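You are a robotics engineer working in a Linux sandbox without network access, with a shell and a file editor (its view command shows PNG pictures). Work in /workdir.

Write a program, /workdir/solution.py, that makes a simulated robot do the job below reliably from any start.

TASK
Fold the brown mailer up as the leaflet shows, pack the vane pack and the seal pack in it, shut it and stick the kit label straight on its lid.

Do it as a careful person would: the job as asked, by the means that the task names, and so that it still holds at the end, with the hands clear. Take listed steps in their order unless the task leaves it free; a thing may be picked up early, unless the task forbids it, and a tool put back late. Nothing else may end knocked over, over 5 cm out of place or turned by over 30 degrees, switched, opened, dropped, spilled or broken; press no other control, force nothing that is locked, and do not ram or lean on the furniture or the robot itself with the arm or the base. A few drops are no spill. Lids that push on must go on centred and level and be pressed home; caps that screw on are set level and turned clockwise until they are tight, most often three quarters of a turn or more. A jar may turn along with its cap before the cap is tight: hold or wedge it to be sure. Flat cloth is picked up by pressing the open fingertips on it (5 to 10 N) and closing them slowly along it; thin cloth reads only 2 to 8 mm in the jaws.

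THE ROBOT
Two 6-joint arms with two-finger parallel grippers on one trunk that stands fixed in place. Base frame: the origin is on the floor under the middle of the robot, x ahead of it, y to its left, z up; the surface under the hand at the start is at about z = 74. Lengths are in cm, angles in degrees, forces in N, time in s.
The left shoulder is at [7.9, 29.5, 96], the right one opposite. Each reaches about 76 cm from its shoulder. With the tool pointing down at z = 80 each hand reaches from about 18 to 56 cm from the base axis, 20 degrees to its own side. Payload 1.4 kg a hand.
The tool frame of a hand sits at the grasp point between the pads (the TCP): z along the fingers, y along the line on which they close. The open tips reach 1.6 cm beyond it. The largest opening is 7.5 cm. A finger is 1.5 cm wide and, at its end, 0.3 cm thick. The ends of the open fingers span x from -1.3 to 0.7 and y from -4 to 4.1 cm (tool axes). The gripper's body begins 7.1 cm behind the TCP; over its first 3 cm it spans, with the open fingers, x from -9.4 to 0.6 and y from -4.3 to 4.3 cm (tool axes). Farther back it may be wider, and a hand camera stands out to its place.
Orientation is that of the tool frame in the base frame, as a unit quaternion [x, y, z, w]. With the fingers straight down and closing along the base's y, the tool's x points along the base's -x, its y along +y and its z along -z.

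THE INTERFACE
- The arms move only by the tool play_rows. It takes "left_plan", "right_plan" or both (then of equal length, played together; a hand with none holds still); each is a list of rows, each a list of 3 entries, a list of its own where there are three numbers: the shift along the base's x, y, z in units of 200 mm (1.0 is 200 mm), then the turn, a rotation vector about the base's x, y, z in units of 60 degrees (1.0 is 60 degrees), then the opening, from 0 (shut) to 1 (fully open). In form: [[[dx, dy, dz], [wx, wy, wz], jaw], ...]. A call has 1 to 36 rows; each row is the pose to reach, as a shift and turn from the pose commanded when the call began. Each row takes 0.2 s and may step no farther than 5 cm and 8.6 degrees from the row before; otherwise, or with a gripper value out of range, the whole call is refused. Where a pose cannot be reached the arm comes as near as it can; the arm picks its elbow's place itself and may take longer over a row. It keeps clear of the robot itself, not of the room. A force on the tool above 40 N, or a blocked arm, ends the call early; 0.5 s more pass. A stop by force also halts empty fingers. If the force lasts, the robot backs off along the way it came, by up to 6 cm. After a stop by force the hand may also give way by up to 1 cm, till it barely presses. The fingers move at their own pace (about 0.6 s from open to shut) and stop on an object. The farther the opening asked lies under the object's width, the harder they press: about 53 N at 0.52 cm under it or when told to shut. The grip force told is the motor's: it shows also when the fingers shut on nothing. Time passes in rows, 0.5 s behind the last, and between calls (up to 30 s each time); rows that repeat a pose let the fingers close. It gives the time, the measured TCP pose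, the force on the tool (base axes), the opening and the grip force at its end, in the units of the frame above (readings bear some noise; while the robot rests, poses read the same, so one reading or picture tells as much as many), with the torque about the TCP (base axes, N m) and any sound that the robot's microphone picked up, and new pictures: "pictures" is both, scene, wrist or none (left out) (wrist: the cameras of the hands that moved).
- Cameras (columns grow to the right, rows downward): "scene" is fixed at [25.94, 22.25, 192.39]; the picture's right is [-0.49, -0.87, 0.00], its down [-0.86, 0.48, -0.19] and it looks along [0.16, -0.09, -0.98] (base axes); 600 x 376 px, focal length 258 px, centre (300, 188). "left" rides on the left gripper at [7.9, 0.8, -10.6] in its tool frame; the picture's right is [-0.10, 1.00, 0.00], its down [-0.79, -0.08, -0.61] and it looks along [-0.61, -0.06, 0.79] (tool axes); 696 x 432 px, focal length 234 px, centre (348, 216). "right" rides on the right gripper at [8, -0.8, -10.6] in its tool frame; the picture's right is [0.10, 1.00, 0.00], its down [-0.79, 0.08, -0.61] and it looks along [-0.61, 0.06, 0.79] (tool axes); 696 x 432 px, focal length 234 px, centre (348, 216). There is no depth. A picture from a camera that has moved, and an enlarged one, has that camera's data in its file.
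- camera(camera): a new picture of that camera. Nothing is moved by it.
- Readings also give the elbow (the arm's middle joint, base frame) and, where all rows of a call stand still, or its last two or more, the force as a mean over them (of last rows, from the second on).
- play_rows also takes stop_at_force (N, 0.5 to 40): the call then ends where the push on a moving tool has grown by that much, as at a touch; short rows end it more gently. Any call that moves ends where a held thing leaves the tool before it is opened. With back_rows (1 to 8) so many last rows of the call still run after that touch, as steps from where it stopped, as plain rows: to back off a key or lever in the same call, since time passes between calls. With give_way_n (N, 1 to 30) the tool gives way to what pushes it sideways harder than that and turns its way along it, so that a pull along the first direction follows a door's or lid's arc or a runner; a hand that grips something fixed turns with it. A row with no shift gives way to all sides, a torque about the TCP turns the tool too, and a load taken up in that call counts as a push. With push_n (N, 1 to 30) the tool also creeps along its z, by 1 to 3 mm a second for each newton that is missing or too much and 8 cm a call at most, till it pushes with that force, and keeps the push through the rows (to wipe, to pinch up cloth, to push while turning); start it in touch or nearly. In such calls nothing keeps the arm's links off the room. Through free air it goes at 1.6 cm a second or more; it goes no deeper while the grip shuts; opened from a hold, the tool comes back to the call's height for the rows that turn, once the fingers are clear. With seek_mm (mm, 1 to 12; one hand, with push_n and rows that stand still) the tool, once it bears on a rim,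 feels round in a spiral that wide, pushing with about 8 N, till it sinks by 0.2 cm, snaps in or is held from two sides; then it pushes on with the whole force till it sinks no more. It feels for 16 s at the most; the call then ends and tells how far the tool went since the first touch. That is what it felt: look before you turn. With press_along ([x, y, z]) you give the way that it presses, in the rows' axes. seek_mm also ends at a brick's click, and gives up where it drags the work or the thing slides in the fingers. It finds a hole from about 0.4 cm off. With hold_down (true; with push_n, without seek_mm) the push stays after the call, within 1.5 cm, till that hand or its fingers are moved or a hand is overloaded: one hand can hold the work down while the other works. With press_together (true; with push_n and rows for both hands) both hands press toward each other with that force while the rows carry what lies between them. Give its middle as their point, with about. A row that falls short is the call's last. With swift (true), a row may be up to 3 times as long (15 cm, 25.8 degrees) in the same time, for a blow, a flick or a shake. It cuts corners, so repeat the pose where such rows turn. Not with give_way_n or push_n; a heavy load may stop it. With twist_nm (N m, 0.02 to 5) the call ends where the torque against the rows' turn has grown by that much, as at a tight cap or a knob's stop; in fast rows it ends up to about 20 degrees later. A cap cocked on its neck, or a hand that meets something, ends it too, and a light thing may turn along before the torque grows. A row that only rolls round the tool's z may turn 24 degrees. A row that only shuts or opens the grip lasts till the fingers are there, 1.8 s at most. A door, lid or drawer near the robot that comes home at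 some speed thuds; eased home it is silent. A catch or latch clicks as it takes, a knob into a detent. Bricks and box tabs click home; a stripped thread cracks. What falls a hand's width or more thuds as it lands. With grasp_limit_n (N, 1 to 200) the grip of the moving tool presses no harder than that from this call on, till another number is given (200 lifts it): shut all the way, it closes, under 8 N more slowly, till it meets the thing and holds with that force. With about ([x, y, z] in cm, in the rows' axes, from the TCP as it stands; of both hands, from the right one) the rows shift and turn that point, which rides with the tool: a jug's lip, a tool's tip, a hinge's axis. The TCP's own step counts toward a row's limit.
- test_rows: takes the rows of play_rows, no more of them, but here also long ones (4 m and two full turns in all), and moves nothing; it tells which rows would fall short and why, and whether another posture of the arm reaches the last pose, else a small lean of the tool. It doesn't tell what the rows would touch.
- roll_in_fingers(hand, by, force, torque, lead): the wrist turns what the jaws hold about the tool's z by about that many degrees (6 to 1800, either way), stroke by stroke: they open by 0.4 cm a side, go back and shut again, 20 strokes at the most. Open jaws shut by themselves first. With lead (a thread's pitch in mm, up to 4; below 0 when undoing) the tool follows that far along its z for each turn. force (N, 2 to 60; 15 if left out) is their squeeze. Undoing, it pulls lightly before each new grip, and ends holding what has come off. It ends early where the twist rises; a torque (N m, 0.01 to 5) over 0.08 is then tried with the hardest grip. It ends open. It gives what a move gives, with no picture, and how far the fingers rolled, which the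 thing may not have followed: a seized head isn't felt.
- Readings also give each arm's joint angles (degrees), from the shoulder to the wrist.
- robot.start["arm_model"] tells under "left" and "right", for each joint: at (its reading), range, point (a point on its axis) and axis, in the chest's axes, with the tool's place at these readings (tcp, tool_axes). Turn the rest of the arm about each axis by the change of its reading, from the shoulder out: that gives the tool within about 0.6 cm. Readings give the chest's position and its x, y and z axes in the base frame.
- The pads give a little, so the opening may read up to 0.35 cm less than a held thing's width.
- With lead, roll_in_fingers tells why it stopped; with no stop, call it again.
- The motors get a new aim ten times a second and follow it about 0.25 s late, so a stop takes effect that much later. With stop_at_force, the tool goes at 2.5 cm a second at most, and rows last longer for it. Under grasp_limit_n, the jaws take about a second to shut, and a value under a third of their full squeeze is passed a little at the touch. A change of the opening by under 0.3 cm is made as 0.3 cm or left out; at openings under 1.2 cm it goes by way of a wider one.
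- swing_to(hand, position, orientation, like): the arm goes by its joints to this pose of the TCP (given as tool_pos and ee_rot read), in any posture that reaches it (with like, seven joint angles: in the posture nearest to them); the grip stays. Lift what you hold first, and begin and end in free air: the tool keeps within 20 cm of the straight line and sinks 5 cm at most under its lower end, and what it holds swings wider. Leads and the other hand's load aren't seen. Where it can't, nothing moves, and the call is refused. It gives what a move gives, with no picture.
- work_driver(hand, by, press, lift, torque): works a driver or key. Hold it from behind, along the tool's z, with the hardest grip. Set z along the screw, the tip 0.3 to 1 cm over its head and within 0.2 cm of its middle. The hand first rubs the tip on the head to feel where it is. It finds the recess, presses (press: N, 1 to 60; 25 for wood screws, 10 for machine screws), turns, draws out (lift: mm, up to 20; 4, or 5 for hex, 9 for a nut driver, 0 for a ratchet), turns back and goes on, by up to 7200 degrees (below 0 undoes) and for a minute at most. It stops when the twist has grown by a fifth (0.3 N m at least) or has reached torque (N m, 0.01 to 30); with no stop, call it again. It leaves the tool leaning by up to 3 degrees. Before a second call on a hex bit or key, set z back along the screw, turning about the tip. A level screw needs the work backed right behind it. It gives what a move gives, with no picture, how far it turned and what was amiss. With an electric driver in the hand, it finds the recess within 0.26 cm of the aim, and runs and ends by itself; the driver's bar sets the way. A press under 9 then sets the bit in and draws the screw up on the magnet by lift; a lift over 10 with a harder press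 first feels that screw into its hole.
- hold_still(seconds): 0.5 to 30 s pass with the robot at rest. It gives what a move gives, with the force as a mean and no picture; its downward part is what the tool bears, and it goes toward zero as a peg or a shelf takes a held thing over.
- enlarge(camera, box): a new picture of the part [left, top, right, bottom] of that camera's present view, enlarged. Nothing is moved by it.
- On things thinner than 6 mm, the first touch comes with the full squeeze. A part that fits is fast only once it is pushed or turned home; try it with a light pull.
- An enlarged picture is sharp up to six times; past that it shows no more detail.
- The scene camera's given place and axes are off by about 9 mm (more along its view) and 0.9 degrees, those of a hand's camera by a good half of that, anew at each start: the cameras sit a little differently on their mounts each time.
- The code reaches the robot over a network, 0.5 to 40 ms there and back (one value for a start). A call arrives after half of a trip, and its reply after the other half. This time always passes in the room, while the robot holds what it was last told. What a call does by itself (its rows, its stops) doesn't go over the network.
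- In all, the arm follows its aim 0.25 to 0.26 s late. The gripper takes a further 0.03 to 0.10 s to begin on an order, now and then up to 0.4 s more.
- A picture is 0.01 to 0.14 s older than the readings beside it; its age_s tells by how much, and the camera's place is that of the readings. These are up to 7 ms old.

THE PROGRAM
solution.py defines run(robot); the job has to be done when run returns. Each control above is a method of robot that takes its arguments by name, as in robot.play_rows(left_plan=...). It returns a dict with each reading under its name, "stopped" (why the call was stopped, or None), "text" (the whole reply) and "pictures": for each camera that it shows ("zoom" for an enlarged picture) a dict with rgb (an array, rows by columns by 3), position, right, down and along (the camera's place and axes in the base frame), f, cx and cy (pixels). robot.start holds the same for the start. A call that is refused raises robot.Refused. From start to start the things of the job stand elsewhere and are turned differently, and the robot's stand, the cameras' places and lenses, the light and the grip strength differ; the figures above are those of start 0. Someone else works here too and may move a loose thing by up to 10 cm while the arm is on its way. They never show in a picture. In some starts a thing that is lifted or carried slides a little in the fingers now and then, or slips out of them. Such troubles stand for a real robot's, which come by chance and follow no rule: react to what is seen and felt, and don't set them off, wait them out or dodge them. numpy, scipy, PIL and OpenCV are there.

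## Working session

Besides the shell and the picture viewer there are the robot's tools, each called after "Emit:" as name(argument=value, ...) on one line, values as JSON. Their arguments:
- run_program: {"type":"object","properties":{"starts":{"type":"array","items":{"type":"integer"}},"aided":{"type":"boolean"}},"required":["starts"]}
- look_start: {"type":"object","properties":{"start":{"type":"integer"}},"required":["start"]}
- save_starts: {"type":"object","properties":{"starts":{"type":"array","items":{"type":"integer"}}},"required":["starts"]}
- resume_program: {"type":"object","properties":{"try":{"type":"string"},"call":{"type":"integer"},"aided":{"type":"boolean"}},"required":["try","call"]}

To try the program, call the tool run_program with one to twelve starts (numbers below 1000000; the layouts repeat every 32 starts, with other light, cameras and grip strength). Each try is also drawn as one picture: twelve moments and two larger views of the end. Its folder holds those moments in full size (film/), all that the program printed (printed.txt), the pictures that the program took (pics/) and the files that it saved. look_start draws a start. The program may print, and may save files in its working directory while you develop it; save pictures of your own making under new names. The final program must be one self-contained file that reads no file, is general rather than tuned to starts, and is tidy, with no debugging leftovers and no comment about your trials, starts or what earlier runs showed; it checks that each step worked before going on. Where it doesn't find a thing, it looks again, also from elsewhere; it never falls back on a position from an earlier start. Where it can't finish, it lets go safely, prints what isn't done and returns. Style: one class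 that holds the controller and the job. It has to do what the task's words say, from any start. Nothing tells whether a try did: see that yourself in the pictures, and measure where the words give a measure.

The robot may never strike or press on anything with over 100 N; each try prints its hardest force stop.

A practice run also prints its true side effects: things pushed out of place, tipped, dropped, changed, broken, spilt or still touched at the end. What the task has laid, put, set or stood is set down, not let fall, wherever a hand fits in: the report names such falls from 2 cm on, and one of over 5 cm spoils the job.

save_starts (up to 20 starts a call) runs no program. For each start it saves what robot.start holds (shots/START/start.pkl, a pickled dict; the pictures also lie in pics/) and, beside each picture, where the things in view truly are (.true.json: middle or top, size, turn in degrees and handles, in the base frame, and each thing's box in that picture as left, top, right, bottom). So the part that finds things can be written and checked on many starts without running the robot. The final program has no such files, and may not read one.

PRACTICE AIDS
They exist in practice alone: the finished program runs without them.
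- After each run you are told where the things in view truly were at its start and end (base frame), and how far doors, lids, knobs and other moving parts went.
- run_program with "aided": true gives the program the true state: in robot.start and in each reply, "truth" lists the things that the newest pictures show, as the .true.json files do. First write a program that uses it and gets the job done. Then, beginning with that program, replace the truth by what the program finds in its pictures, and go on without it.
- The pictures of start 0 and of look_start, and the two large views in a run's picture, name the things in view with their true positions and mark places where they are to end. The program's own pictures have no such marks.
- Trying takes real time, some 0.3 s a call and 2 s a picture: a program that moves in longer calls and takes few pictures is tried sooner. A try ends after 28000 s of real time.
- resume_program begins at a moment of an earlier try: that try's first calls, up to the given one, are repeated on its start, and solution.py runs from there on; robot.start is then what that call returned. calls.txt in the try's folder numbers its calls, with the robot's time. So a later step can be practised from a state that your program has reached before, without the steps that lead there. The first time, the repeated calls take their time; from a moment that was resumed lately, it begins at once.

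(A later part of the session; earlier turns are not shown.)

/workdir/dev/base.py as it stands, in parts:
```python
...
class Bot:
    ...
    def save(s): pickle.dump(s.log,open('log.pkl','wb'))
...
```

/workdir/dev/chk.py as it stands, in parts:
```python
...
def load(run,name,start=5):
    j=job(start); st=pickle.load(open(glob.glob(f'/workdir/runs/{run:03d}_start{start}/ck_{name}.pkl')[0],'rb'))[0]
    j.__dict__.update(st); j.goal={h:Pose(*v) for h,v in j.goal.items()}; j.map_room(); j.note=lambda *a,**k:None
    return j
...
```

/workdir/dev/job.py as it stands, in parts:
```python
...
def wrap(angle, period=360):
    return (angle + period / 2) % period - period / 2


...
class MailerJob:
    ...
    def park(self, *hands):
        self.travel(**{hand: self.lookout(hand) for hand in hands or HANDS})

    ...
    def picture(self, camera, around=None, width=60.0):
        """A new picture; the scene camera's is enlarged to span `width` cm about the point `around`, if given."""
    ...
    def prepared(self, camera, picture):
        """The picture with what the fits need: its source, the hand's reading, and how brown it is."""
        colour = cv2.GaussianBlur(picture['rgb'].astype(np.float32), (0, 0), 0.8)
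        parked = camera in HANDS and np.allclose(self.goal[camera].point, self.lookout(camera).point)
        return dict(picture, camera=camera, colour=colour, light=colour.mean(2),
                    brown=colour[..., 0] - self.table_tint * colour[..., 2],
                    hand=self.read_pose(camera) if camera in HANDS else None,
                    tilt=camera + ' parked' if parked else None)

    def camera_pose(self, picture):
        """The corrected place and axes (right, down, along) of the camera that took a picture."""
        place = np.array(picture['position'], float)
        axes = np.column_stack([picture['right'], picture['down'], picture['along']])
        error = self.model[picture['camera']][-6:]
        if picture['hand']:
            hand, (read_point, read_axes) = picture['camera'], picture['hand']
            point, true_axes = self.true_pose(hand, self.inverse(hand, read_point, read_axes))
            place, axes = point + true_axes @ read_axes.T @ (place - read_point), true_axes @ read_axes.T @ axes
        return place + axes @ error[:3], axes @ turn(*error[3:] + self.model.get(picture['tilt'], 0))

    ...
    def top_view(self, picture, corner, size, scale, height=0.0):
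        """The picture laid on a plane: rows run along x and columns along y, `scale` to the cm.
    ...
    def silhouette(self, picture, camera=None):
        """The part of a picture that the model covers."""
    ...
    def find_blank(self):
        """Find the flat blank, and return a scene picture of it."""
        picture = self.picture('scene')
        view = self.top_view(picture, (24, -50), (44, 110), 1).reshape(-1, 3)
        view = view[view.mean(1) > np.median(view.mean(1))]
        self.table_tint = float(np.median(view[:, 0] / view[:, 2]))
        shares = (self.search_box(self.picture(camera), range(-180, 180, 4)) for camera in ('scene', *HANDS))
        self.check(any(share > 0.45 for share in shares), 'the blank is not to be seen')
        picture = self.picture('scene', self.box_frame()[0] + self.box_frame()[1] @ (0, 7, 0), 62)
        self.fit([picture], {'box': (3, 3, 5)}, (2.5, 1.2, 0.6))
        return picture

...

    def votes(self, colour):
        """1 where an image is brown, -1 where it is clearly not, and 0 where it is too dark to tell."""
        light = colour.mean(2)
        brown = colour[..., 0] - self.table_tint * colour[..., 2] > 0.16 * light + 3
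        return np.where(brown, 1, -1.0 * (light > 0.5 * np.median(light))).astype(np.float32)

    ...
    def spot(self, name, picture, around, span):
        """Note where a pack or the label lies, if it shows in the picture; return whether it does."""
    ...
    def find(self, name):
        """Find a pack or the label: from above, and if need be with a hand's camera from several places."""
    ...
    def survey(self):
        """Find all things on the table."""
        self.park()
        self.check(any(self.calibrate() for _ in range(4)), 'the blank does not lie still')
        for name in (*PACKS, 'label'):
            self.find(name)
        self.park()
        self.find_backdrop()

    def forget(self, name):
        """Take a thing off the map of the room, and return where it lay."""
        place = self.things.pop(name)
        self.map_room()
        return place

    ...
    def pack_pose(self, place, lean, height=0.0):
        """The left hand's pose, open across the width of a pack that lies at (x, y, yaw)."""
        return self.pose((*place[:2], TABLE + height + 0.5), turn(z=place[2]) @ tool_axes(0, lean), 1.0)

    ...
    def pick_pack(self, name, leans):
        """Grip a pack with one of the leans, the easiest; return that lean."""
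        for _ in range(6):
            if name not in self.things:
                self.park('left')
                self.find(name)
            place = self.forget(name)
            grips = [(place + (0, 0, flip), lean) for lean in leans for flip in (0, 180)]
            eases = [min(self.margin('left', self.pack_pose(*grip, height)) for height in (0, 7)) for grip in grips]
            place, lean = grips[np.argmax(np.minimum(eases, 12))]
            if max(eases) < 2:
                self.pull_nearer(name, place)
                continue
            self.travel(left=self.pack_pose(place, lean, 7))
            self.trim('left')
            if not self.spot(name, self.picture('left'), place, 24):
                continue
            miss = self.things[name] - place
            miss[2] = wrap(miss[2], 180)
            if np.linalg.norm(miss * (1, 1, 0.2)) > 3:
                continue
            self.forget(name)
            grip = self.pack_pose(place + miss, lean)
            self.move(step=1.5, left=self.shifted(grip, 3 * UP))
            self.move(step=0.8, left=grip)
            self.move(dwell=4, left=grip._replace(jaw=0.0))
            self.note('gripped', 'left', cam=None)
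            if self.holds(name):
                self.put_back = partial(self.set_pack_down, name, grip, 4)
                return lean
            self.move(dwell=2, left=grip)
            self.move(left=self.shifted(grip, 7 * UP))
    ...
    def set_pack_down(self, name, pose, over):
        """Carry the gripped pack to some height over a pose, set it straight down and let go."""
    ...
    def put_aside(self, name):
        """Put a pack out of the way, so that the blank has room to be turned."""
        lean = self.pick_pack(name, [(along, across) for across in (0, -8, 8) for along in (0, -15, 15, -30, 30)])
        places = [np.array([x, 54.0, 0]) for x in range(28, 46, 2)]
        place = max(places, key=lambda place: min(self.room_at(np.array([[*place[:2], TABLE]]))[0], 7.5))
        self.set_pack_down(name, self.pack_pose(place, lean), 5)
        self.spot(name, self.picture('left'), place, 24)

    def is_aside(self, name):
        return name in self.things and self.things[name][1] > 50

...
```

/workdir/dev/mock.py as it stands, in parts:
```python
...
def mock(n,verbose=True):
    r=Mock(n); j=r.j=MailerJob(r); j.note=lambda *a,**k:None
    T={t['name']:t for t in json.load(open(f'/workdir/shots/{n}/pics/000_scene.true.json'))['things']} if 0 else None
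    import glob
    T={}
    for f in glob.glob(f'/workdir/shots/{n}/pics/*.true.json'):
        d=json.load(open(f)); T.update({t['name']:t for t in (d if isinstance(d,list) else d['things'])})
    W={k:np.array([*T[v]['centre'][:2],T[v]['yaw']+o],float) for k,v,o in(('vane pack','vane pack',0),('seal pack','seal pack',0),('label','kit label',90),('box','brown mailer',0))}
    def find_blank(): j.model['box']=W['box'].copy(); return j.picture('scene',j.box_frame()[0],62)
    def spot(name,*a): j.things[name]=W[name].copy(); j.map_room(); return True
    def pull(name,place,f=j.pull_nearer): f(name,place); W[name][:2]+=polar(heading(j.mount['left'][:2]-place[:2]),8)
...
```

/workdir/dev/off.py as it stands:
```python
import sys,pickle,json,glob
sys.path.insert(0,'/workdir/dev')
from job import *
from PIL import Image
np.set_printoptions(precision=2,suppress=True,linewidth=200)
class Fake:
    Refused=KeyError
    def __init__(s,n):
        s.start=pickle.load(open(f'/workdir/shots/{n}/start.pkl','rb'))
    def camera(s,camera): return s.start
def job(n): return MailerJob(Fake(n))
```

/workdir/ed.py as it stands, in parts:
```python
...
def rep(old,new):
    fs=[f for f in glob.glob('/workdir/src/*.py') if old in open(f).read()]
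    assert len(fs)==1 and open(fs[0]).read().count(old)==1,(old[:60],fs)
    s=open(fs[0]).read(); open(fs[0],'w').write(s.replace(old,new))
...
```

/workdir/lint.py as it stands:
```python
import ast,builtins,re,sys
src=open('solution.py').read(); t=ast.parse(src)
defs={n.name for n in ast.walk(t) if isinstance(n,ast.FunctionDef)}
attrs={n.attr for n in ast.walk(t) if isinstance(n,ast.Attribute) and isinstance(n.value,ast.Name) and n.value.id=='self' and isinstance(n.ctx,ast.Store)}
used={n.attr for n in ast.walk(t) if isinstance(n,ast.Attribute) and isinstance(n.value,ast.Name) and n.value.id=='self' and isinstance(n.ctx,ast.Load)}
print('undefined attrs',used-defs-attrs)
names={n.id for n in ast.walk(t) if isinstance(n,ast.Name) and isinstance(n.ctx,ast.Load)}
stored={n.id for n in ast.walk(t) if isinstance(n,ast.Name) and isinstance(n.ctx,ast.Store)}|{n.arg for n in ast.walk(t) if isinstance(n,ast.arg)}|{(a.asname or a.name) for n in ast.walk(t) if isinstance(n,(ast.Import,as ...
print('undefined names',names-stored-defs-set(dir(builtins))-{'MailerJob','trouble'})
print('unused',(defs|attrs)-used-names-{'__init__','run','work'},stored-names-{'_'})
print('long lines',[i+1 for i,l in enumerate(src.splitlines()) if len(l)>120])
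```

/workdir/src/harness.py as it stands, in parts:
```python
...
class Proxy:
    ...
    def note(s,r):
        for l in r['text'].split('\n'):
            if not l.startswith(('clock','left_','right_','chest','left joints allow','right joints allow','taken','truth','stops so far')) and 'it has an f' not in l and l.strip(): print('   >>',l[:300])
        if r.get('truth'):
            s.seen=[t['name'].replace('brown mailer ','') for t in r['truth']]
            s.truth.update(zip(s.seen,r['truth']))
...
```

```bash
cd /workdir; cat dev/chk.py; sed -n 140,185p src/a_head.py; cat src/j_job.py; cat src/i_label.py
```

```text
import sys,pickle,glob; sys.path.insert(0,'/workdir/dev')
from off import *
from job import *
np.set_printoptions(precision=2,suppress=True,linewidth=200)
import __main__
class Refused(Exception): pass
__main__.Refused=Refused
def load(run,name,start=5):
    j=job(start); st=pickle.load(open(glob.glob(f'/workdir/runs/{run:03d}_start{start}/ck_{name}.pkl')[0],'rb'))[0]
    j.__dict__.update(st); j.goal={h:Pose(*v) for h,v in j.goal.items()}; j.map_room(); j.note=lambda *a,**k:None
    return j
def setup(j,box=None,**ang):
    if box is not None: j.model['box']=np.array(box,float)
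    for k,v in ang.items():
        for n in PANELS:
            if n==k.replace('_',' ') or n.endswith(' '+k.replace('_',' ')): j.model[n]=np.array([float(v)])
def dense(j,names):
    pts=[];fr=j.panel_frames()
    for i,(n,p) in enumerate(PANELS.items()):
        if n in names:
            o=np.array(p.outline,np.float32); g=np.stack(np.meshgrid(np.arange(-24,24,.5),np.arange(-14,31,.5)),-1).reshape(-1,2)
            g=[(x,y,.15) for x,y in g if cv2.pointPolygonTest(o,(float(x),float(y)),False)>=0]
            pts.append(np.array(g)@fr[0][i].T+fr[1][i])
    return np.concatenate(pts)
def check(j,f,obst=(),verbose=True):
    seq=j.rehearse(f); cur={}; out=[]
    P=dense(j,obst) if obst else None
    for h,p in seq:
        cur[h]=Pose(*j.forward(h,j.posture(h,p)+j.model[h][:6])[:2],p.jaw,p.force); g=j.gap(*[j.balls(k,cur[k]) for k in HANDS]) if len(cur)==2 else 99
        c,r=j.balls(h,p); o=j.gap((c,r),(P,np.zeros(len(P)))) if obst else 99
        out.append((j.margin(h,p),g,(j.room_at(c)-r).min(),o,(c[6:,2]-r[6:]).min()-TABLE))
        if verbose: print(h[0],j.in_box(j.tip_of(p)),'margin gap room card table',np.array(out[-1]),j.posture(h,p).round())
    return np.min(out,0)
BN=['f1','f2','f3','g1','g2','g3','body','fin','cam','mount','wrist','motor','fa1','fa2','fa3']
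def worst(j,f,obst=()):
    seq=j.rehearse(f); cur={}; W={}
    P=dense(j,obst) if obst else None
    def put(k,v,h,p,b=''):
        if k not in W or v<W[k][0]: W[k]=(v,f"{h[0]}{j.in_box(j.tip_of(p)).round().astype(int)}{b}")
    for h,p in seq:
        cur[h]=Pose(*j.forward(h,j.posture(h,p)+j.model[h][:6])[:2],p.jaw,p.force)
        if len(cur)==2:
            A,B=[j.balls(k,cur[k]) for k in HANDS]; G=np.linalg.norm(A[0][:,None]-B[0],axis=2)-A[1][:,None]-B[1]; i,k=np.unravel_index(G.argmin(),G.shape); put('gap',G.min(),h,p,BN[i]+'/'+BN[k])
        c,r=j.balls(h,p); put('margin',j.margin(h,p),h,p); v=j.room_at(c)-r; put('room',v.min(),h,p,BN[v.argmin()])
        if obst: v=KDTree(P).query(c)[0]-r; put('card_'+h[0],v.min(),h,p,BN[v.argmin()])
        v=c[6:,2]-r[6:]-TABLE; put('table',v.min(),h,p,BN[6+v.argmin()])
    return ' | '.join(f'{k} {v:.1f} {s}' for k,(v,s) in W.items())
def hand_pts(jaw=0):
    P=[]
    for d in np.arange(0,8.8,.7):
        for x in np.arange(0.7,-0.76-0.95*d,-.7):
            for s in(-1,1): P.append((x,s*(jaw*3.75+.3+.21*d),1.6-d))
    for d in (8.7,10.2,11.7):
        for x in np.linspace(-9.4,.6,11):
            for y in np.linspace(-4.6,4.6,9): P.append((x,y,1.6-d))
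    for d in (13,15,17):
        for x in np.linspace(-8,-.8,6):
            for y in (-3.5,0,3.5): P.append((x,y,1.6-d))
    return np.array(P)
HP=hand_pts()
def clear(j,h,p,tree):
    c,r=j.balls(h,p); Q=p.point+(HP if p.jaw==0 else hand_pts(p.jaw))@p.axes.T
    return min(tree.query(Q)[0].min(),(tree.query(c[8:])[0]-r[8:]).min()), min(Q[Q.shape[0]//3:,2].min()-TABLE,(c[8:,2]-r[8:]).min()-TABLE)
import json,os
from PIL import Image
def pics_of(run,start):
    d=f'/workdir/runs/{run:03d}_start{start}'
    C=[l.split() for l in open(d+'/calls.txt')]; P=sorted(glob.glob(d+'/pics/*.png'),key=lambda p:int(os.path.basename(p).split('_')[0]))
    P=[p for p in P if not os.path.basename(p).startswith('000')]; cam=[c for c in C if c[-1] in('camera','enlarge')]
    return {int(c[0]):p for c,p in zip(cam,P)}
def getpic(j,p,camera='scene'):
    d=json.load(open(p[:-4]+'.json')); return j.prepared(camera,dict(d,rgb=np.array(Image.open(p).convert('RGB'))))
def ld(run,start,name):
    j=job(start%32); st=pickle.load(open(f'/workdir/runs/{run:03d}_start{start}/ck_{name}.pkl','rb'))[0]
    j.__dict__.update(st); j.goal={h:Pose(*v) for h,v in j.goal.items()}; j.map_room(); j.note=lambda *a,**k:None
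    return j
def handpic(j,start,p,hand):
    s=pickle.load(open(f'/workdir/shots/{start}/start.pkl','rb')); c=s['pictures'][hand]; A=lambda d:np.column_stack([d['right'],d['down'],d['along']])
    R0=Rotation.from_quat(s[hand+'_ee_rot']).as_matrix(); rel=R0.T@A(c); off=R0.T@(np.array(c['position'])-s[hand+'_tool_pos'])
    pic=getpic(j,p,hand); R=Rotation.from_matrix(A(pic)@rel.T).as_matrix(); pic['hand']=(np.array(pic['position'])-R@off,R); return pic
        self.readings = robot.start
        chest = np.array(robot.start['chest position'], float)
        self.mount = {hand: chest + (6, 30 * SIDE[hand], 0) for hand in HANDS}
        # What is estimated from pictures: the box's (x, y, yaw), each crease's angle, the scene camera's
        # error, and for each arm its joint offsets, base shift and camera error, and that camera's tilt when parked.
        self.model = {name: np.zeros(1) for name in PANELS} | {hand + ' parked': np.zeros(3) for hand in HANDS}
        self.model.update(box=np.array([40.0, 0, 0]), scene=np.zeros(6), left=np.zeros(15), right=np.zeros(15))
        self.sent = {hand: self.read_pose(hand) for hand in HANDS}
        self.goal = {hand: Pose(*self.sent[hand], self.opening(hand) / JAW_SPAN, np.zeros(3)) for hand in HANDS}
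        self.slack = {hand: np.zeros(6) for hand in HANDS}
        self.sag = {hand: np.zeros(6) for hand in HANDS}
        self.aim = {hand: self.read_posture(hand) for hand in HANDS}
        self.edges = self.edge_samples()
        self.surface = self.surface_samples()
        # The cameras, the one first that sees the work from above: a low scene camera leaves that to the left hand.
        sight = np.subtract(robot.start['pictures']['scene']['position'], (40, 5, TABLE))
        self.cameras = ('scene', *HANDS) if sight[2] > 1.9 * np.hypot(*sight[:2]) else ('left', 'scene', 'right')
        self.spread = {}
        self.things = {}
        self.backdrop = np.zeros(ROOM_SIZE[:2], bool)
        self.rehearsal = None
        self.clicks = 0
        self.put_back = None
        self.overview = self.last_look = None
        self.adrift = False
        self.undone = 'finding the things'
        self.troubles = (RuntimeError, robot.Refused)
        self.table_tint = 1.0
        self.map_room()


    # ------------------------------------------------------------------ the job

    def back_off(self):
        """After a trouble: put back what is carried, let go of the card and draw both hands clear."""
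        put_back, self.put_back = self.put_back, None
        if put_back:
            with suppress(*self.troubles):
                put_back()
        for hand in HANDS:
            with suppress(*self.troubles):
                width = self.opening(hand) + 1.5 * (self.opening(hand) > 0.1)
                self.move(dwell=2, **{hand: self.shifted(self.goal[hand], 0)._replace(jaw=min(width / JAW_SPAN, 1))})
                self.withdraw(hand, 5)

    def achieve(self, what, done, moves, usual=None, tries=4):
        """Make some moves until a look shows that they have worked; `usual` is the mailer's place for them."""
        self.undone = what
        while not done():
            self.check(tries, 'it has not worked in several tries')
            tries -= 1
            try:
                if usual:
                    self.arrange(moves, usual)
                moves()
            except self.troubles as trouble:
                print(f'Trouble with {what}: {trouble}.')
                self.back_off()
            self.look()

    def clear_packs(self):
        for name in sorted(PACKS, key=lambda name: -self.things[name][1]):
            self.achieve(f'putting the {name} aside', partial(self.is_aside, name), partial(self.put_aside, name))

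    def fold_up(self):
        """Make a box of the blank."""
        self.achieve('raising the back wall', lambda: self.angle('back') > 72, self.fold_back, BACK_PLACE, 12)
        self.achieve('raising the front wall', lambda: self.angle('front') > 72, self.raise_front_wall, FRONT_PLACE)
        for hand in HANDS:
            self.achieve(f'turning in the {hand} ears', partial(self.ears_are_in, hand),
                         partial(self.turn_in_ears, hand), FRONT_PLACE)
            self.achieve(f'locking the {hand} side', partial(self.side_is_locked, hand),
                         partial(self.fold_side, hand), FRONT_PLACE, 6)
            side = [f'{hand} {part}' for part in ('outer', 'top', 'inner', 'front ear', 'back ear')]
            for name in ('front', 'back', *side):
                self.creased(name, 89.6, 0.3)

    def fill_and_shut(self):
        """Pack both packs, turn the flap and the wings in, and shut the lid."""
        for name in ('vane pack', 'seal pack'):
            self.achieve(f'packing the {name}', partial(self.is_packed, name), partial(self.pack, name), tries=6)
        self.achieve('creasing the flap', lambda: self.angle('flap') > 50, self.crease_flap, FLAP_PLACE)
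        for hand in HANDS:
            self.achieve(f'turning in the {hand} wing', lambda: self.angle(hand + ' wing') > 84,
                         partial(self.fold_wing, hand), FRONT_PLACE)
        self.achieve('shutting the lid', lambda: self.angle('lid') > 83, partial(self.shut_lid, 'left'), FRONT_PLACE)

    def work(self):
        """Do the whole job, or as much of it as can be done."""
        try:
            self.survey()
            self.clear_packs()
            self.fold_up()
            self.fill_and_shut()
            self.achieve('sticking the label on', self.is_labelled, self.label_lid)
            self.press_label()
        except self.troubles as trouble:
            print(f'Not done: {self.undone}, and all after it ({trouble}).')
            self.back_off()
        with suppress(*self.troubles):
            self.park()

    # ------------------------------------------------------------------ the label

    def label_pose(self, place, grip, shift, slope, jaw=0.0):
        """The right hand's pose on the loose end of a label that lies at (x, y, yaw).

        `grip` tells how far the fingers point aside of the label's length, and their roll. The pinched end is
        shifted, and turned by the rotation vector `slope`, in the label's axes.
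        """
        aside, roll = grip
        axes = turn(z=place[2])
        tip = (*place[:2], TABLE) + axes @ np.add((-3.6, -2.4 * np.sign(aside), 0), shift)
        return self.pose(tip, axes @ turn(*slope) @ turn(z=aside) @ turn(y=90) @ turn(z=roll), jaw)

    def label_pick(self, place, grip, tilt, way):
        """The poses in which the jaws take the label from the feeder: beside it, on it, and two that peel it off."""
        slope = (*polar(grip[0] + 90, tilt), 0)
        return [self.label_pose(place, grip, (*shift, LABEL[2] + height), slope, jaw) for shift, height, jaw in
                ((polar(way, -3.2), 0.1, 0.36), ((0, 0), 0.1, 0.36), ((-1, 0), 3, 0.0), ((-0.5, 0), 8, 0.0))]

    def plan_label_pick(self):
        """The flattest way in which the right hand can take the label: the arguments for label_pick."""
        place, options = self.things['label'], []
        for aside, roll, tilt in product(range(-90, 91, 15), (-90, 90), range(15, 51, 5)):
            if aside * np.sign(roll) > 45:
                continue
            for way in (0, 90 * np.sign(aside)):
                poses = self.label_pick(place, (aside, roll), tilt, way)
                balls = [self.balls('right', pose) for pose in poses]
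                margins = [self.margin('right', pose) for pose in poses]
                room = min((self.room_at(centres) - radii)[2 * len(FINGER_BALLS):].min() for centres, radii in balls)
                ease = min(min(margins[:3]) / 4, margins[3] / 3 + 1, room)
                merit = 12 * min(ease, 1.5) + min(ease, 4) - tilt - 0.08 * abs(aside)
                options.append((merit, (aside, roll), tilt, way))
        return max(options)[1:]

    def pick_label(self, plan):
        """Pinch the label's loose end and peel it off the feeder."""
        place = self.things['label']
        beside, on, *peeled = self.label_pick(place, *plan)
        self.travel(right=beside)
        self.trim('right')
        self.check(self.label_shift(place, LABEL[2], 1.5) is not None, 'the label is not where it was')
        self.move(step=1, right=on)
        self.move(dwell=4, right=on._replace(jaw=0.0))
        self.put_back = partial(self.return_label, beside, on, peeled)
        self.note('pinched', 'right')
        self.move(step=0.8, right=peeled)

    def return_label(self, beside, on, peeled):
        """Lay the held label back on the feeder."""
        self.travel(7.0, right=peeled[1])
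        self.move(step=0.8, right=[peeled[0], on._replace(jaw=0.0)] + [on] * 4 + [beside])

    def label_goal(self):
        """The label's place (x, y, yaw) on the lid."""
        origin, axes = self.box_frame()
        return np.r_[(origin + axes @ (2, 0.15, 0))[:2], self.model['box'][2] + 90]

    def label_shift(self, place, height, within, slope=0.0):
        """How far (x, y, yaw) the label is from a place; None if it doesn't show within so many cm of it.

        `height` is that of its far edge, from which it slopes up.
        """
        def plane(x, y):
            along = (x - place[0]) * polar(place[2])[0] + (y - place[1]) * polar(place[2])[1]
            return height + (LABEL[0] / 2 - along) * np.tan(np.radians(slope))

        if self.rehearsal is not None:
            return np.zeros(3)
        size = (polar(slope, LABEL[0])[0], LABEL[1], plane)
        for camera in self.cameras:
            picture = self.picture(camera, (*place[:2], TABLE + height), 26)
            found, score = self.find_rectangle(picture, place, 2 * within + 2, size, self.whiteness)
            shift = found + (*polar(place[2], (LABEL[0] - size[0]) / -2), 0) - place
            shift[2] = wrap(shift[2], 180)
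            print('label', camera, shift, score)  # debug
            if score > 0.33 and np.linalg.norm(shift[:2]) < within and abs(shift[2]) < 10 * within:
                return shift
        return None

    def laid(self, place, grip, slope, lift=0.0, jaw=0.0):
        """The pose that holds the label's end up, so that it slopes down to the lid with its far edge in place."""
        ahead, height = (8.6, LID_TOP + lift) - polar(-slope, 8.55)
        return self.label_pose(place, grip, (ahead, 0, height), (0, 22, 0), jaw)

    def follow_box(self):
        """Find the shut mailer again from above, with the hands where they are; return the label's place on it."""
        if self.rehearsal is None:
            self.locate(self.picture(self.cameras[0], self.box_frame()[0], 44))
        return self.label_goal()

    def lay_label(self, grip):
        """Lay the held label on the lid, far edge first, and anew while it lies askew; return the place aimed at."""
        place = self.label_goal()
        self.travel(7.0, right=self.laid(place, grip, 33, 2))
        self.trim('right')
        self.note('hover', 'right')
        shift = self.label_shift(place, LID_TOP + 2, 4, 33)
        if shift is None and self.label_shift(self.things['label'], LABEL[2], 1.5) is not None:
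            self.put_back = None
            raise RuntimeError('the label has stayed on the feeder')
        error = 0 if shift is None else shift * (np.abs(shift) > (1.5, 1.5, 12))
        for tries_left in range(3, -1, -1):
            place = self.follow_box() - error
            self.move(step=0.8, right=self.laid(place, grip, 33, 2))
            self.move(step=0.5, right=[self.laid(place, grip, slope) for slope in (33, 26, 20, 14, 9)])
            self.note('laid', 'right')
            goal, rise = self.follow_box(), np.clip(self.fingertip('right')[2] - TABLE - LID_TOP - CARD, 0.7, 4)
            shift = self.label_shift(goal, LID_TOP, 3, heading((8.4, rise)))
            if not tries_left or shift is None or (np.abs(shift) < (0.6, 0.6, 2.5)).all():
                break
            error = goal + shift - place
            self.dab(-5.5, 0, 10)
            self.move(step=0.6, right=[self.laid(place, grip, *peel) for peel in ((20, 0), (33, 0), (40, 1), (33, 3))])
            self.note('peeled', 'right', 'left')
            self.move(step=0.6, left=[self.dab_pose(-5.5, 0, lift) for lift in (0, 3)])
            self.park('left')
        return place

    def stick_label(self, grip):
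        """Lay the held label on the lid, and hold it down while the fingers leave it."""
        loose = self.laid(self.lay_label(grip), grip, 9, 0.6, 0.2)
        self.dab(2, 3, 8)
        self.put_back = None
        self.note('held', 'right', 'left')
        self.move(dwell=3, right=loose)
        self.move(step=0.5, right=self.shifted(loose, -4 * loose.axes[:, 2]))
        self.move(right=self.shifted(self.goal['right'], 5 * UP))
        self.move(step=1, left=self.dab_pose(2, 3, 2))

    def dab_pose(self, x, y, lift=0.0, force=0.0):
        """The left fingertip on or over a point of the shut lid."""
        origin, axes = self.box_frame()
        return self.pose(origin + axes @ (x, y, LID_TOP + lift), tool_axes(0, (-5, 25)), force=-force * UP)

    def dab(self, x, y, force):
        """Bring the left fingertip down on a point of the shut lid."""
        self.travel(left=self.dab_pose(x, y, 3))
        self.move(step=0.6, left=[self.dab_pose(x, y), self.dab_pose(x, y, force=force)])

    def press_label(self):
        """Press the label on all over, from its far edge to the near one."""
        self.travel(left=self.dab_pose(2, 4.2, 2))
        for y in np.linspace(4.4, -4.1, 7):
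            self.move(step=0.8, left=[self.dab_pose(x, y, *press) for x in (2, -0.6, 4.6)
                                      for press in ((1.2, 0), (0, 0), (0, 8), (0, 8), (0, 0), (1.2, 0))])
        self.withdraw('left', 5)
        self.look()
        self.check(self.is_labelled(1.0), 'it does not lie straight')

    def find_label(self):
        """Find the label on the feeder; where the scene camera is low, look at it from above as well."""
        self.find('label')
        if self.cameras[0] != 'scene':
            place = self.things['label']
            reach = place[:2] - self.mount['right'][:2]
            tip = (*place[:2] - 0.07 * reach, TABLE + 17)
            self.travel(right=self.pose(tip, tool_axes(heading(reach), -0.55 * reach), 1.0))
            self.spot('label', self.picture('right'), place, 6)

    def label_lid(self):
        """Turn the mailer to suit the grip that the feeder allows, and bring the label over."""
        self.find_label()
        plan = self.plan_label_pick()
        print('plan', plan)  # debug
        self.arrange(partial(self.stick_label, plan[0]), (43, 9, -18 - plan[0][0]))
        self.pick_label(plan)
        self.stick_label(plan[0])
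        self.park('right')

    def is_labelled(self, within=2.5):
        return self.label_shift(self.label_goal(), LID_TOP, within) is not None
```

```bash
cd /workdir; cat > /tmp/t3.py <<'E'
import sys,re; sys.path.insert(0,'/workdir/dev')
from chk import *
R=[]
for d in sorted(glob.glob('/workdir/shots/*'),key=lambda d:int(d.split('/')[-1])):
    s=int(d.split('/')[-1]); j=job(s); j.wait=lambda t:0; J=json.load(open(d+'/pics/000_scene.true.json')); T={t['name']:t for t in (J if isinstance(J,list) else J['things'])}
    b=T['brown mailer']; j.model['box']=np.array([*b['centre'][:2],b['yaw']],float)
    for c in ('scene','left','right'):
        p=j.picture(c)
        view=j.top_view(p,(24,-50),(38,110),1).reshape(-1,3); view=view[view.mean(1)>20]
        n=len(view)
        view=view[view.mean(1)>np.median(view.mean(1))]; tb=np.median(view,0)
        m=cv2.erode(j.silhouette(p),np.ones((7,7),np.uint8))>0; col=p['colour'][m]; col=col[(col[:,0]-col[:,2]>5)&(col.mean(1)>45)]
        cd=np.median(col,0) if len(col)>50 else np.full(3,np.nan)
        R.append((s,['scene','left','right'].index(c),n,*tb,*cd))
R=np.array(R); np.save('/tmp/R.npy',R)
np.set_printoptions(suppress=True,linewidth=200,precision=2)
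tb=R[:,3:6]; cd=R[:,6:9]
print('n',np.percentile(R[:,2],[0,5,50]))
for nm,v in (('table R/G',tb[:,0]/tb[:,1]),('table B/G',tb[:,2]/tb[:,1]),('table max',tb.max(1)),('card R/B',cd[:,0]/cd[:,2]),('bal card R/B',cd[:,0]/cd[:,2]/(tb[:,0]/tb[:,2])),('card/table G',cd[:,1]/tb[:,1])):
    print(nm,np.nanpercentile(v,[0,1,5,25,50,75,95,99,100]))
o=np.argsort(-tb.max(1))[:25]; print(R[o])
v=cd[:,0]/cd[:,2]/(tb[:,0]/tb[:,2]); o=np.argsort(np.nan_to_num(v,nan=9))[:8]; print(np.c_[R[o],v[o]])
E
python /tmp/t3.py
```

```text
n [2104.  2856.8 3958.5]
table R/G [0.77 0.91 0.93 0.96 0.98 1.   1.03 1.05 1.15]
table B/G [0.89 0.89 0.9  0.93 0.95 0.97 1.   1.02 1.05]
table max [131.98 157.27 165.27 182.17 195.93 211.74 230.36 247.67 254.62]
card R/B [1.14 1.4  1.46 1.55 1.62 1.69 1.78 1.87 1.91]
bal card R/B [1.47 1.5  1.54 1.56 1.57 1.59 1.6  1.62 1.64]
card/table G [0.59 0.61 0.64 0.67 0.7  0.73 0.77 0.82 0.86]
[[ 142.      2.   3366.    254.51  254.62  254.25  218.2   187.63  137.97]
 [ 138.      1.   3528.    253.87  254.49  254.44  195.14  167.35  130.2 ]
 [ 142.      1.   3881.    185.4   240.92  252.9   148.18  158.67  129.99]
 [  17.      0.   4180.    237.98  246.89  237.61  181.88  155.9   116.67]
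 [ 106.      1.   3622.    232.01  239.69  233.    192.3   163.04  123.51]
 [  50.      2.   4014.    231.97  236.72  220.44  209.03  174.78  127.1 ]
 [ 140.      2.   3999.    229.35  236.71  214.18  191.66  162.09  112.96]
 [  99.      2.   4104.    225.31  236.14  228.18  193.01  166.52  126.48]
 [ 108.      0.   4180.    235.98  228.98  214.57  176.83  141.34  109.3 ]
 [  64.      1.   4016.    199.44  229.52  234.38  160.98  150.91  120.28]
 [ 101.      1.   4050.    233.34  230.79  216.72  184.94  150.12  109.2 ]
 [ 108.      2.   3993.    231.22  231.39  219.55  200.65  164.32  122.02]
 [ 133.      2.   3790.    221.44  231.18  224.28  186.67  160.    121.72]
 [   1.      2.   2854.    225.77  230.59  225.66  231.79  197.63  155.76]
 [ 147.      0.   4168.    220.98  230.53  221.74  191.48  164.96  124.31]
 [ 166.      0.   4180.    230.01  230.04  208.29  196.08  161.54  113.03]
 [   5.      2.   3766.    224.12  229.31  218.12  200.72  168.83  125.66]
 [  69.      1.   3526.    224.48  228.67  223.74  176.06  147.1   112.29]
 [ 142.      0.   4179.    228.65  223.74  204.06  171.59  138.7    96.9 ]
 [   2.      0.   4177.    228.1   221.31  206.86  185.24  148.25  108.65]
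 [ 107.      0.   4180.    227.93  227.32  213.09  201.16  165.71  121.16]
 [  14.      0.   4180.    226.81  225.35  202.52  170.04  137.49   95.78]
 [ 132.      1.   3628.    224.51  225.32  210.57  181.82  150.12  108.49]
 [ 138.      2.   3787.    212.42  223.92  218.49  175.77  151.37  114.82]
 [  82.      2.   3990.    223.3   194.6   175.45  200.74  148.63  104.87]]
[[ 108.      0.   4180.    235.98  228.98  214.57  176.83  141.34  109.3     1.47]
 [   1.      2.   2854.    225.77  230.59  225.66  231.79  197.63  155.76    1.49]
 [ 138.      1.   3528.    253.87  254.49  254.44  195.14  167.35  130.2     1.5 ]
 [  18.      0.   3895.    183.61  181.33  170.52  165.61  139.37  102.32    1.5 ]
 [  82.      2.   3990.    223.3   194.6   175.45  200.74  148.63  104.87    1.5 ]
 [   6.      0.   4180.    204.3   213.26  216.01  178.29  155.3   124.67    1.51]
 [   8.      2.   3981.    175.76  175.82  165.56  159.02  135.66   99.03    1.51]
 [ 130.      2.   2729.    170.17  171.6   165.03  162.29  138.11  103.64    1.52]]
```

```bash
cd /workdir; cat ed.py; cat dev/off.py | head -60; sed -n 1,140p src/a_head.py
```

```text
import glob
def rep(old,new):
    fs=[f for f in glob.glob('/workdir/src/*.py') if old in open(f).read()]
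    assert len(fs)==1 and open(fs[0]).read().count(old)==1,(old[:60],fs)
    s=open(fs[0]).read(); open(fs[0],'w').write(s.replace(old,new))
def put(text):
    """replace (or append to file given by last use) methods by name"""
    import re
    for m in re.finditer(r'(?ms)^((?:    @staticmethod\n)?    def (\w+)\(.*?)(?=^    @staticmethod|^    def |\Z)',text):
        body,name=m.group(1).rstrip()+'\n',m.group(2)
        for f in sorted(glob.glob('/workdir/src/[a-y]_*.py')):
            s=open(f).read(); k=re.search(r'(?ms)^(?:    @staticmethod\n)?    def '+name+r'\(.*?\n(?=\n    @staticmethod|\n    def |\n+    # ---|\n*\Z)',s)
            if k: open(f,'w').write(s[:k.start()]+body+s[k.end():]); break
        else:
            f=put.file; s=open(f).read().rstrip()+'\n\n'+body; open(f,'w').write(s); print('added',name,'to',f)
put.file='/workdir/src/g_fold.py'
def drop(*names):
    import re
    for name in names:
        for f in sorted(glob.glob('/workdir/src/[a-y]_*.py')):
            s=open(f).read(); k=re.search(r'(?ms)^(?:    @staticmethod\n)?    def '+name+r'\(.*?\n(?=\n    @staticmethod|\n    def |\n+    # ---|\n*\Z)',s)
            if k: open(f,'w').write(s[:k.start()].rstrip('\n')+'\n'+s[k.end():]); break
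        else: print('no',name)
import sys,pickle,json,glob
sys.path.insert(0,'/workdir/dev')
from job import *
from PIL import Image
np.set_printoptions(precision=2,suppress=True,linewidth=200)
class Fake:
    Refused=KeyError
    def __init__(s,n):
        s.start=pickle.load(open(f'/workdir/shots/{n}/start.pkl','rb'))
    def camera(s,camera): return s.start
def job(n): return MailerJob(Fake(n))
"""Fold a roll-end mailer, pack two packs in it, shut it and label it, with two soft arms.

Lengths are in cm, angles in degrees and forces in N. Box axes: x along the front wall, y from the
front wall toward the lid, z up, with the origin on the table under the middle of the bottom.
"""
import re
from collections import namedtuple
from contextlib import suppress
from copy import deepcopy
from functools import partial
from itertools import product

import cv2
import numpy as np
from scipy.ndimage import distance_transform_edt, map_coordinates, minimum_filter
from scipy.sparse.csgraph import dijkstra
from scipy.spatial import KDTree
from scipy.spatial.transform import Rotation

TABLE = 74.0
CARD = 0.3
LID_TOP = 6.7
HANDS = ('left', 'right')
SIDE = {'left': 1, 'right': -1}
OTHER = {'left': 'right', 'right': 'left'}
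DOWN = np.diag([-1.0, 1.0, -1.0])
UP = np.array([0.0, 0.0, 1.0])

PACKS = {'seal pack': (7.0, 5.2, 1.7), 'vane pack': (5.8, 4.6, 1.8)}
LABEL = (10.0, 7.6, 7.5)
FEEDER = (12.0, 11.8, 7.5)
ROOM_CORNER, ROOM_SIZE = np.array([0, -70, TABLE]), (90, 145, 40)

# The arm: links from the shoulder outward, joint limits, stiffness (N m / rad) and the lag by friction.
SHOULDER, UPPER_ARM, FOREARM = (2.0, 0, 0), (0, 0, 26.4), (-6.0, 0, 24.5)
WRIST, GRIPPER = (0, 0, 7.39), (4.39, 0, 16.63)
JOINT_LOW = np.array([-140, -86, 24, -86, -86, -116])
JOINT_HIGH = np.array([140, 116, 173, 86, 86, 116])
STIFFNESS = np.array([80.0, 80, 80, 12, 14, 10])
FRICTION = np.array([0.15, 0.33, 0.2, 0.28, 0.19, 0.21])
USUAL_POSTURE = np.array([0.0, 30, 100, 50, 0, 0])
LONGEST_LEAD = 10.5
JAW_SPAN = 7.5
FINGER_END = 1.6

# Balls (x, y, z, radius; tool axes) that enclose a finger and the rest of a hand.
FINGER_BALLS = np.array([(0, 0, 0.8, 0.8), (-1.2, 0, -2, 1.7), (-3, 0, -5, 2.7)])
HAND_BALLS = np.array([(-2.5, 0, -10, 4.3), (-6.5, 0, -10, 4.3), (8, 0, -10.6, 2.5), (3.5, 0, -12, 2),
                       (-4.4, 0, -16.6, 5)])

# A place for a hand: TCP, tool axes, opening (0 to 1) and the force that the fingertip exerts.
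Pose = namedtuple('Pose', 'point axes jaw force')

# A panel of the flat blank: the panel it hangs on, a point of its crease, the direction from the
# crease to its free edge, and its outline.
Panel = namedtuple('Panel', 'parent crease outward outline')


def blank_panels():
    """The panels of the mailer, each after the one that it hangs on."""
    def both(half):
        return half + [(-x, y) for x, y in half[::-1]]

    panels = {
        'bottom': Panel(None, None, None, both([(9.8, -6.15), (9.8, 6.15)])),
        'front': Panel('bottom', (0, -6.15), (0, -1),
                       both([(0.4, -11.6), (1.1, -12.65), (9.5, -12.65), (9.5, -6.15)])),
        'back': Panel('bottom', (0, 6.15), (0, 1), both([(9.5, 6.15), (9.5, 12.65)])),
        'lid': Panel('back', (0, 12.65), (0, 1), both([(8.7, 12.65), (8.7, 24.6)])),
        'flap': Panel('lid', (0, 24.6), (0, 1), both([(8.2, 24.6), (8.2, 28.2), (7.55, 29.75), (6.0, 30.4)])),
    }
    ear = [(9.5, 6.4), (14.85, 6.4), (15.25, 6.85), (15.25, 10.85), (12.7, 12.2), (9.5, 12.4)]
    wing = [(8.7, 12.85), (9.9, 13.25), (11.4, 14.05), (12.8, 15.6), (14.25, 17.85), (14.25, 21.9), (8.7, 23.9)]
    for side, sign in SIDE.items():
        for name, parent, outline in (
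                ('front ear', 'front', [(x, -y) for x, y in ear]),
                ('back ear', 'back', ear),
                ('wing', 'lid', wing),
                ('outer', 'bottom', [(9.8, -6.27), (16.32, -6.27), (16.32, 6.27), (9.8, 6.27)]),
                ('top', side + ' outer', [(16.32, -5.87), (17, -5.87), (17, 5.87), (16.32, 5.87)]),
                ('inner', side + ' top', [(17, -5.85), (23.3, -5.55), (23.3, 5.55), (17, 5.85)])):
            outline = [(-sign * x, y) for x, y in outline]
            panels[f'{side} {name}'] = Panel(parent, (outline[0][0], 0), (-sign, 0), outline)
    return panels


PANELS = blank_panels()

# Points round the lower and the upper face of each panel, equally many for each.
RIMS = np.array([[np.concatenate([np.linspace((*a, z), (*b, z), 6) for a, b in zip(corners, corners[1:] + corners[:1])])
                  for corners in ((panel.outline + panel.outline[-1:] * 4)[:8] for panel in PANELS.values())]
                 for z in (0, CARD)])

# Where a fingertip can take the card along (right half): near a panel's corner the table rubs least.
FLAT_SPOTS = [(7, -3.5), (7, 3.5), (7.8, 10.7), (7, 14.5), (12.4, 9), (14, -4), (14, 4), (7.8, -10.7), (12.4, -9)]

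# How a hand may stand on such a spot: its roll, how far its lean points aside of its shoulder, and that lean.
PRESS_STANCES = [(0, -25, 20), (0, -10, 34), (-35, -10, 34), (0, -60, 25), (-35, 30, 25), (35, 30, 25)]

# The mailer's usual places (x, y, yaw) for the work on its back, on its front and sides, and on its flap.
BACK_PLACE, FRONT_PLACE, FLAP_PLACE = (37, 0, 0), (41, 0, -90), (43, 5, -90)

# For the front (-1) and back (1) ears: some angles, and at each the hand's roll, its lean outward and to the back.
EAR_POSES = {-1: ((0, 90, 150), (0, 0, 0), (50, 52, 54), (0, -3, 0)),
             1: ((-20, 60, 100, 150), (-10, -10, -10, 0), (54, 52, 45, 30), (-12, -25, -35, -45))}


def turn(x=0.0, y=0.0, z=0.0):
    """The rotation matrix of a rotation vector."""
    return cv2.Rodrigues(np.radians([x, y, z], dtype=float))[0]


def turn_of(matrix):
    """The rotation vector of a rotation matrix."""
    return np.degrees(Rotation.from_matrix(matrix).as_rotvec())


def wrap(angle, period=360):
    return (angle + period / 2) % period - period / 2


def heading(vector):
    return np.degrees(np.arctan2(vector[1], vector[0]))


def polar(angle, length=1.0):
    return length * np.array([np.cos(np.radians(angle)), np.sin(np.radians(angle))])


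def tool_axes(roll=0.0, lean=(0, 0)):
    """Fingers down and rolled about the vertical, then the hand's body leant toward (x, y)."""
    return turn(-lean[1], lean[0]) @ turn(z=roll) @ DOWN


class MailerJob:
    """The controller of the two arms, the vision, and the steps of the job."""

    def __init__(self, robot):
        self.robot = robot
        self.readings = robot.start
```

```bash
cd /workdir; cp -r src /tmp/src_123b; cat > /tmp/e.py <<'E'
from ed import *
rep("        self.table_tint = 1.0\n","        self.balance = {}\n")
rep('''        colour = cv2.GaussianBlur(picture['rgb'].astype(np.float32), (0, 0), 0.8)
''','''        colour = cv2.GaussianBlur(picture['rgb'].astype(np.float32) * self.balance.get(camera, 1), (0, 0), 0.8)
''')
rep('''light=colour.mean(2),
                    brown=colour[..., 0] - self.table_tint * colour[..., 2],
''','''light=colour.mean(2), brown=colour[..., 0] - colour[..., 2],
''')
rep('''    def camera_pose(self, picture):''','''    def balance_colours(self):
        """Find each camera's colour cast: the gains that make the table grey in its first picture."""
        for camera in self.cameras:
            picture = self.prepared(camera, self.robot.start['pictures'][camera])
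            view = self.top_view(picture, (24, -50), (38, 110), 1).reshape(-1, 3)
            view = view[view.any(1)]
            table = np.median(view[view.mean(1) >= np.percentile(view.mean(1), 60)], 0)
            self.balance[camera] = table.mean() / table

    def camera_pose(self, picture):''')
rep('''        picture = self.picture('scene')
        view = self.top_view(picture, (24, -50), (44, 110), 1).reshape(-1, 3)
        view = view[view.mean(1) > np.median(view.mean(1))]
        self.table_tint = float(np.median(view[:, 0] / view[:, 2]))
        shares''','''        shares''')
rep('''    def votes(self, colour):''','''    @staticmethod
    def votes(colour):''')
rep("colour[..., 0] - self.table_tint * colour[..., 2] > 0.16","colour[..., 0] - colour[..., 2] > 0.16")
rep('''        """Find all things on the table."""
''','''        """Find all things on the table."""
        self.balance_colours()
''')
rep('''        for _ in range(6):
            if name not in self.things:
                self.park('left')''','''        unseen_at = np.full(3, np.inf)
        for _ in range(6):
            if name not in self.things:
                self.park('left')''')
rep('''            if not self.spot(name, self.picture('left'), place, 24):
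                continue
            miss = self.things[name] - place
            miss[2] = wrap(miss[2], 180)
            if np.linalg.norm(miss * (1, 1, 0.2)) > 3:
                continue
            self.forget(name)
            grip = self.pack_pose(place + miss, lean)
''','''            if self.spot(name, self.picture('left'), place, 24):
                miss = self.things[name] - place
                miss[2] = wrap(miss[2], 180)
                if np.linalg.norm(miss * (1, 1, 0.2)) > 3:
                    continue
                self.forget(name)
                place = place + miss
            elif np.linalg.norm((place - unseen_at)[:2]) > 1:
                # Glare can hide a pack from the hand: it is gripped unseen only if found at the same place again.
                unseen_at = place
                continue
            grip = self.pack_pose(place, lean)
''')
rep('''        self.set_pack_down(name, self.pack_pose(place, lean), 5)
        self.spot(name, self.picture('left'), place, 24)
''','''        self.set_pack_down(name, self.pack_pose(place, lean), 5)
        if not self.spot(name, self.picture('left'), place, 24):
            self.park('left')
            self.find(name)
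''')
E
PYTHONPATH=. python /tmp/e.py; python mk.py; python lint.py; cat mk.py; cat src/harness* | head -80; cat dev/x22.py; cat m.sh ms.sh
```

```text
undefined attrs set()
undefined names set()
unused set() set()
long lines []
import sys,glob,base64,pickle,re
class Refused(Exception): pass
s=''.join(open(f).read() for f in sorted(glob.glob('src/[a-y]_*.py')))
open('dev/job.py','w').write(s)
if len(sys.argv)==1:
    s=''.join(l for l in s.splitlines(True) if not l.lstrip().startswith('self.note(') and not l.rstrip().endswith('# debug'))+open('src/z_run.py').read()
else:
    st=''
    if len(sys.argv)>2:
        r,_,k=sys.argv[2].partition(':')
        f,=glob.glob(f'runs/{int(r):03d}_start{k or "*"}/ck_{sys.argv[3]}.pkl'); b=open(f,'rb').read(); st=base64.b64encode(b).decode(); print('resume',f.split('/')[1],'call',pickle.loads(b)[1])
    s+=open('src/harness.py').read()+open('dev/stages.py').read()+f'STATE={st!r}\n'+open('dev/'+sys.argv[1]+'.py').read()
compile(s,'s','exec'); open('solution.py','w').write(s)

# ---- development harness
import sys,pickle,base64,traceback,time
from PIL import Image
np.set_printoptions(precision=2,suppress=True,linewidth=200)
class Refused(Exception): pass
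sys.modules['__main__'].__dict__.setdefault('Refused',Refused)
class Proxy:
    def __init__(s,r):
        s._r=r; s.start=r.start; s.Refused=r.Refused; s.n=0; s.truth={}; s.log=[]; s.note(r.start)
        if STATE: s.start=dict(r.start,pictures=r.camera(camera='scene')['pictures'])
    def note(s,r):
        for l in r['text'].split('\n'):
            if not l.startswith(('clock','left_','right_','chest','left joints allow','right joints allow','taken','truth','stops so far')) and 'it has an f' not in l and l.strip(): print('   >>',l[:300])
        if r.get('truth'):
            s.seen=[t['name'].replace('brown mailer ','') for t in r['truth']]
            s.truth.update(zip(s.seen,r['truth']))
    def __getattr__(s,k):
        f=getattr(s._r,k)
        def g(**a):
            r=f(**a); s.n+=1; s.note(r); return r
        return g
TN={'front':'front wall','back':'back wall','lid':'lid','flap':'tuck flap'}
for _s in HANDS:
    TN.update({_s+' front ear':_s+' front ear',_s+' back ear':_s+' back ear',_s+' wing':_s+' lid wing',_s+' outer':_s+' outer wall',_s+' top':_s+' wall top',_s+' inner':_s+' inner wall'})
def short(n): return n if ' ' not in n else ''.join(w[0] for w in n.split())
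def angles(j,names=None):
    r=j.robot
    if not r.truth: return ''
    t=r.truth['brown mailer']
    return ' '.join(f"{short(n)}={r.truth[TN[n]]['now']:.0f}"+('' if TN[n] in r.seen else '?') for n in (names or TN) if TN[n] in r.truth and (names or abs(r.truth[TN[n]]['now'])>1 and not(j.spread.get(n,9)<.5 and abs(r.truth[TN[n]]['now']-90)<7)))+f" box {t['centre'][:2]} {t['yaw']} tilt {t['tilt']}"
def show(j,tag='',hands=(),cam='scene',names=None):
    if cam: j.robot.camera(camera=cam)
    print(f"{j.readings['clock']:.0f} #{j.robot.n} {tag}",angles(j,names),*[f"{h[0]} {j.in_box(j.fingertip(h))} want {j.in_box(j.goal[h].point+1.6*j.goal[h].axes[:,2])} F {np.array(j.readings[h+'_contact_force'])@j.box_frame()[1]} w {j.opening(h)}" for h in hands])
def overlay(j,pic,name):
    o=pic['rgb'].copy()
    for c in j.faces()[1::2]:
        rim=np.concatenate([np.linspace(a,b,8) for a,b in zip(c,np.roll(c,-1,0))]); u,d=j.project(pic,rim)
        if (d>1).sum()>1: cv2.polylines(o,[np.round((u[d>1]-.5)*8).astype(np.int32)],True,(255,0,0),1,cv2.LINE_AA,3)
    Image.fromarray(o).save(name)
def checkpoint(j,name):
    j.readings=j.robot.hold_still(seconds=0.5)
    st={k:v for k,v in j.__dict__.items() if k not in('robot','readings','edges','room','surface','troubles','overview') and not callable(v)}
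    for k in('goal',): st[k]={h:tuple(p) for h,p in st[k].items()}
    pickle.dump((st,j.robot.n,j.robot.truth),open(f'ck_{name}.pkl','wb')); print(f'CHECKPOINT {name} call {j.robot.n} clock {j.readings["clock"]}')
def run(robot):
    sys.stdout=open('out.txt','w',buffering=1); t0=time.time()
    p=Proxy(robot); j=MailerJob(p); j.note=lambda t,*h,**k: j.rehearsal is None and show(j,t,h,**k)
    if STATE:
        st,p.n,tr=pickle.loads(base64.b64decode(STATE)); st['model']=j.model|st['model']; st.pop('troubles',0); p.n+=1; p.truth=tr|p.truth; p.seen=[]; j.__dict__.update(st); j.goal={h:Pose(*v) for h,v in j.goal.items()}; j.map_room()
    try: experiment(j)
    except Exception: e=sys.exc_info(); print('EXC',repr(e[1])[:200],[(f.name,f.lineno) for f in traceback.extract_tb(e[2])][1:])
    print('real',round(time.time()-t0),'cpu',round(time.process_time()))
def draw_balls(j,name,pic,hands=HANDS):
    o=cv2.resize(pic['rgb'],None,fx=1.5,fy=1.5,interpolation=cv2.INTER_CUBIC)
    for h in hands:
        c,r=j.balls(h,Pose(*j.true_pose(h,j.read_posture(h)),j.opening(h)/7.5,None)); u,d=j.project(pic,c)
        for a,b,e in zip(u,d,r):
            if b>3: cv2.circle(o,(int(a[0]*1.5),int(a[1]*1.5)),int(1.5*e*pic['f']/b),(255,0,0),1,cv2.LINE_AA)
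    Image.fromarray(o).save(name)
def view_pose(j,hand,eye,target):
    eye,target=(j.box_frame()[0]+j.box_frame()[1]@v for v in(eye,target))
    al=(target-eye)/np.linalg.norm(target-eye); s=SIDE[hand]
    C=np.column_stack([(-.1*s,1,0),(-.79,-.08*s,-.61),(-.61,-.06*s,.79)]); u,_,v=np.linalg.svd(C); C=u@v
    r=np.cross(al,UP+(1e-3,0,0)); r/=np.linalg.norm(r); card=KDTree(j.card_points()); o=[]
    for a in range(0,360,15):
        R=turn(*a*al)@np.column_stack([r,np.cross(al,r),al])@C.T
        p=Pose(eye-R@(7.9,.8*s,-10.6),R,1.0,np.zeros(3)); c,rr=j.balls(hand,p)
        o.append((min(j.ease(hand,p),(card.query(c)[0]-rr).min(),(c[:,2]-rr).min()-TABLE,j.gap((c,rr),j.balls(OTHER[hand],j.goal[OTHER[hand]]))-4,5)-.002*abs(wrap(a)),a,p))
    e,a,p=max(o,key=lambda t:t[0]); print('view ease',round(e,1),'spin',a); return p
def experiment(j): whole(j)
#!/bin/bash
export OMP_NUM_THREADS=1 OPENBLAS_NUM_THREADS=1
echo $@ | tr ' ' '\n' | xargs -P 2 -I{} sh -c 'python dev/mock.py q {} > /tmp/mock_{}.txt 2>&1'
#!/bin/bash
for i in $@; do echo "$i: $(grep -E '^place' /tmp/mock_$i.txt | tr -d '[].' | tr -s ' ' | sed 's/place//' | tr '\n' '|') $(grep -E '^Trouble|^Not|Error' /tmp/mock_$i.txt | sort | uniq -c | cut -c1-150) $(tail -1 /tmp/mock_$i.txt)"; done
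```

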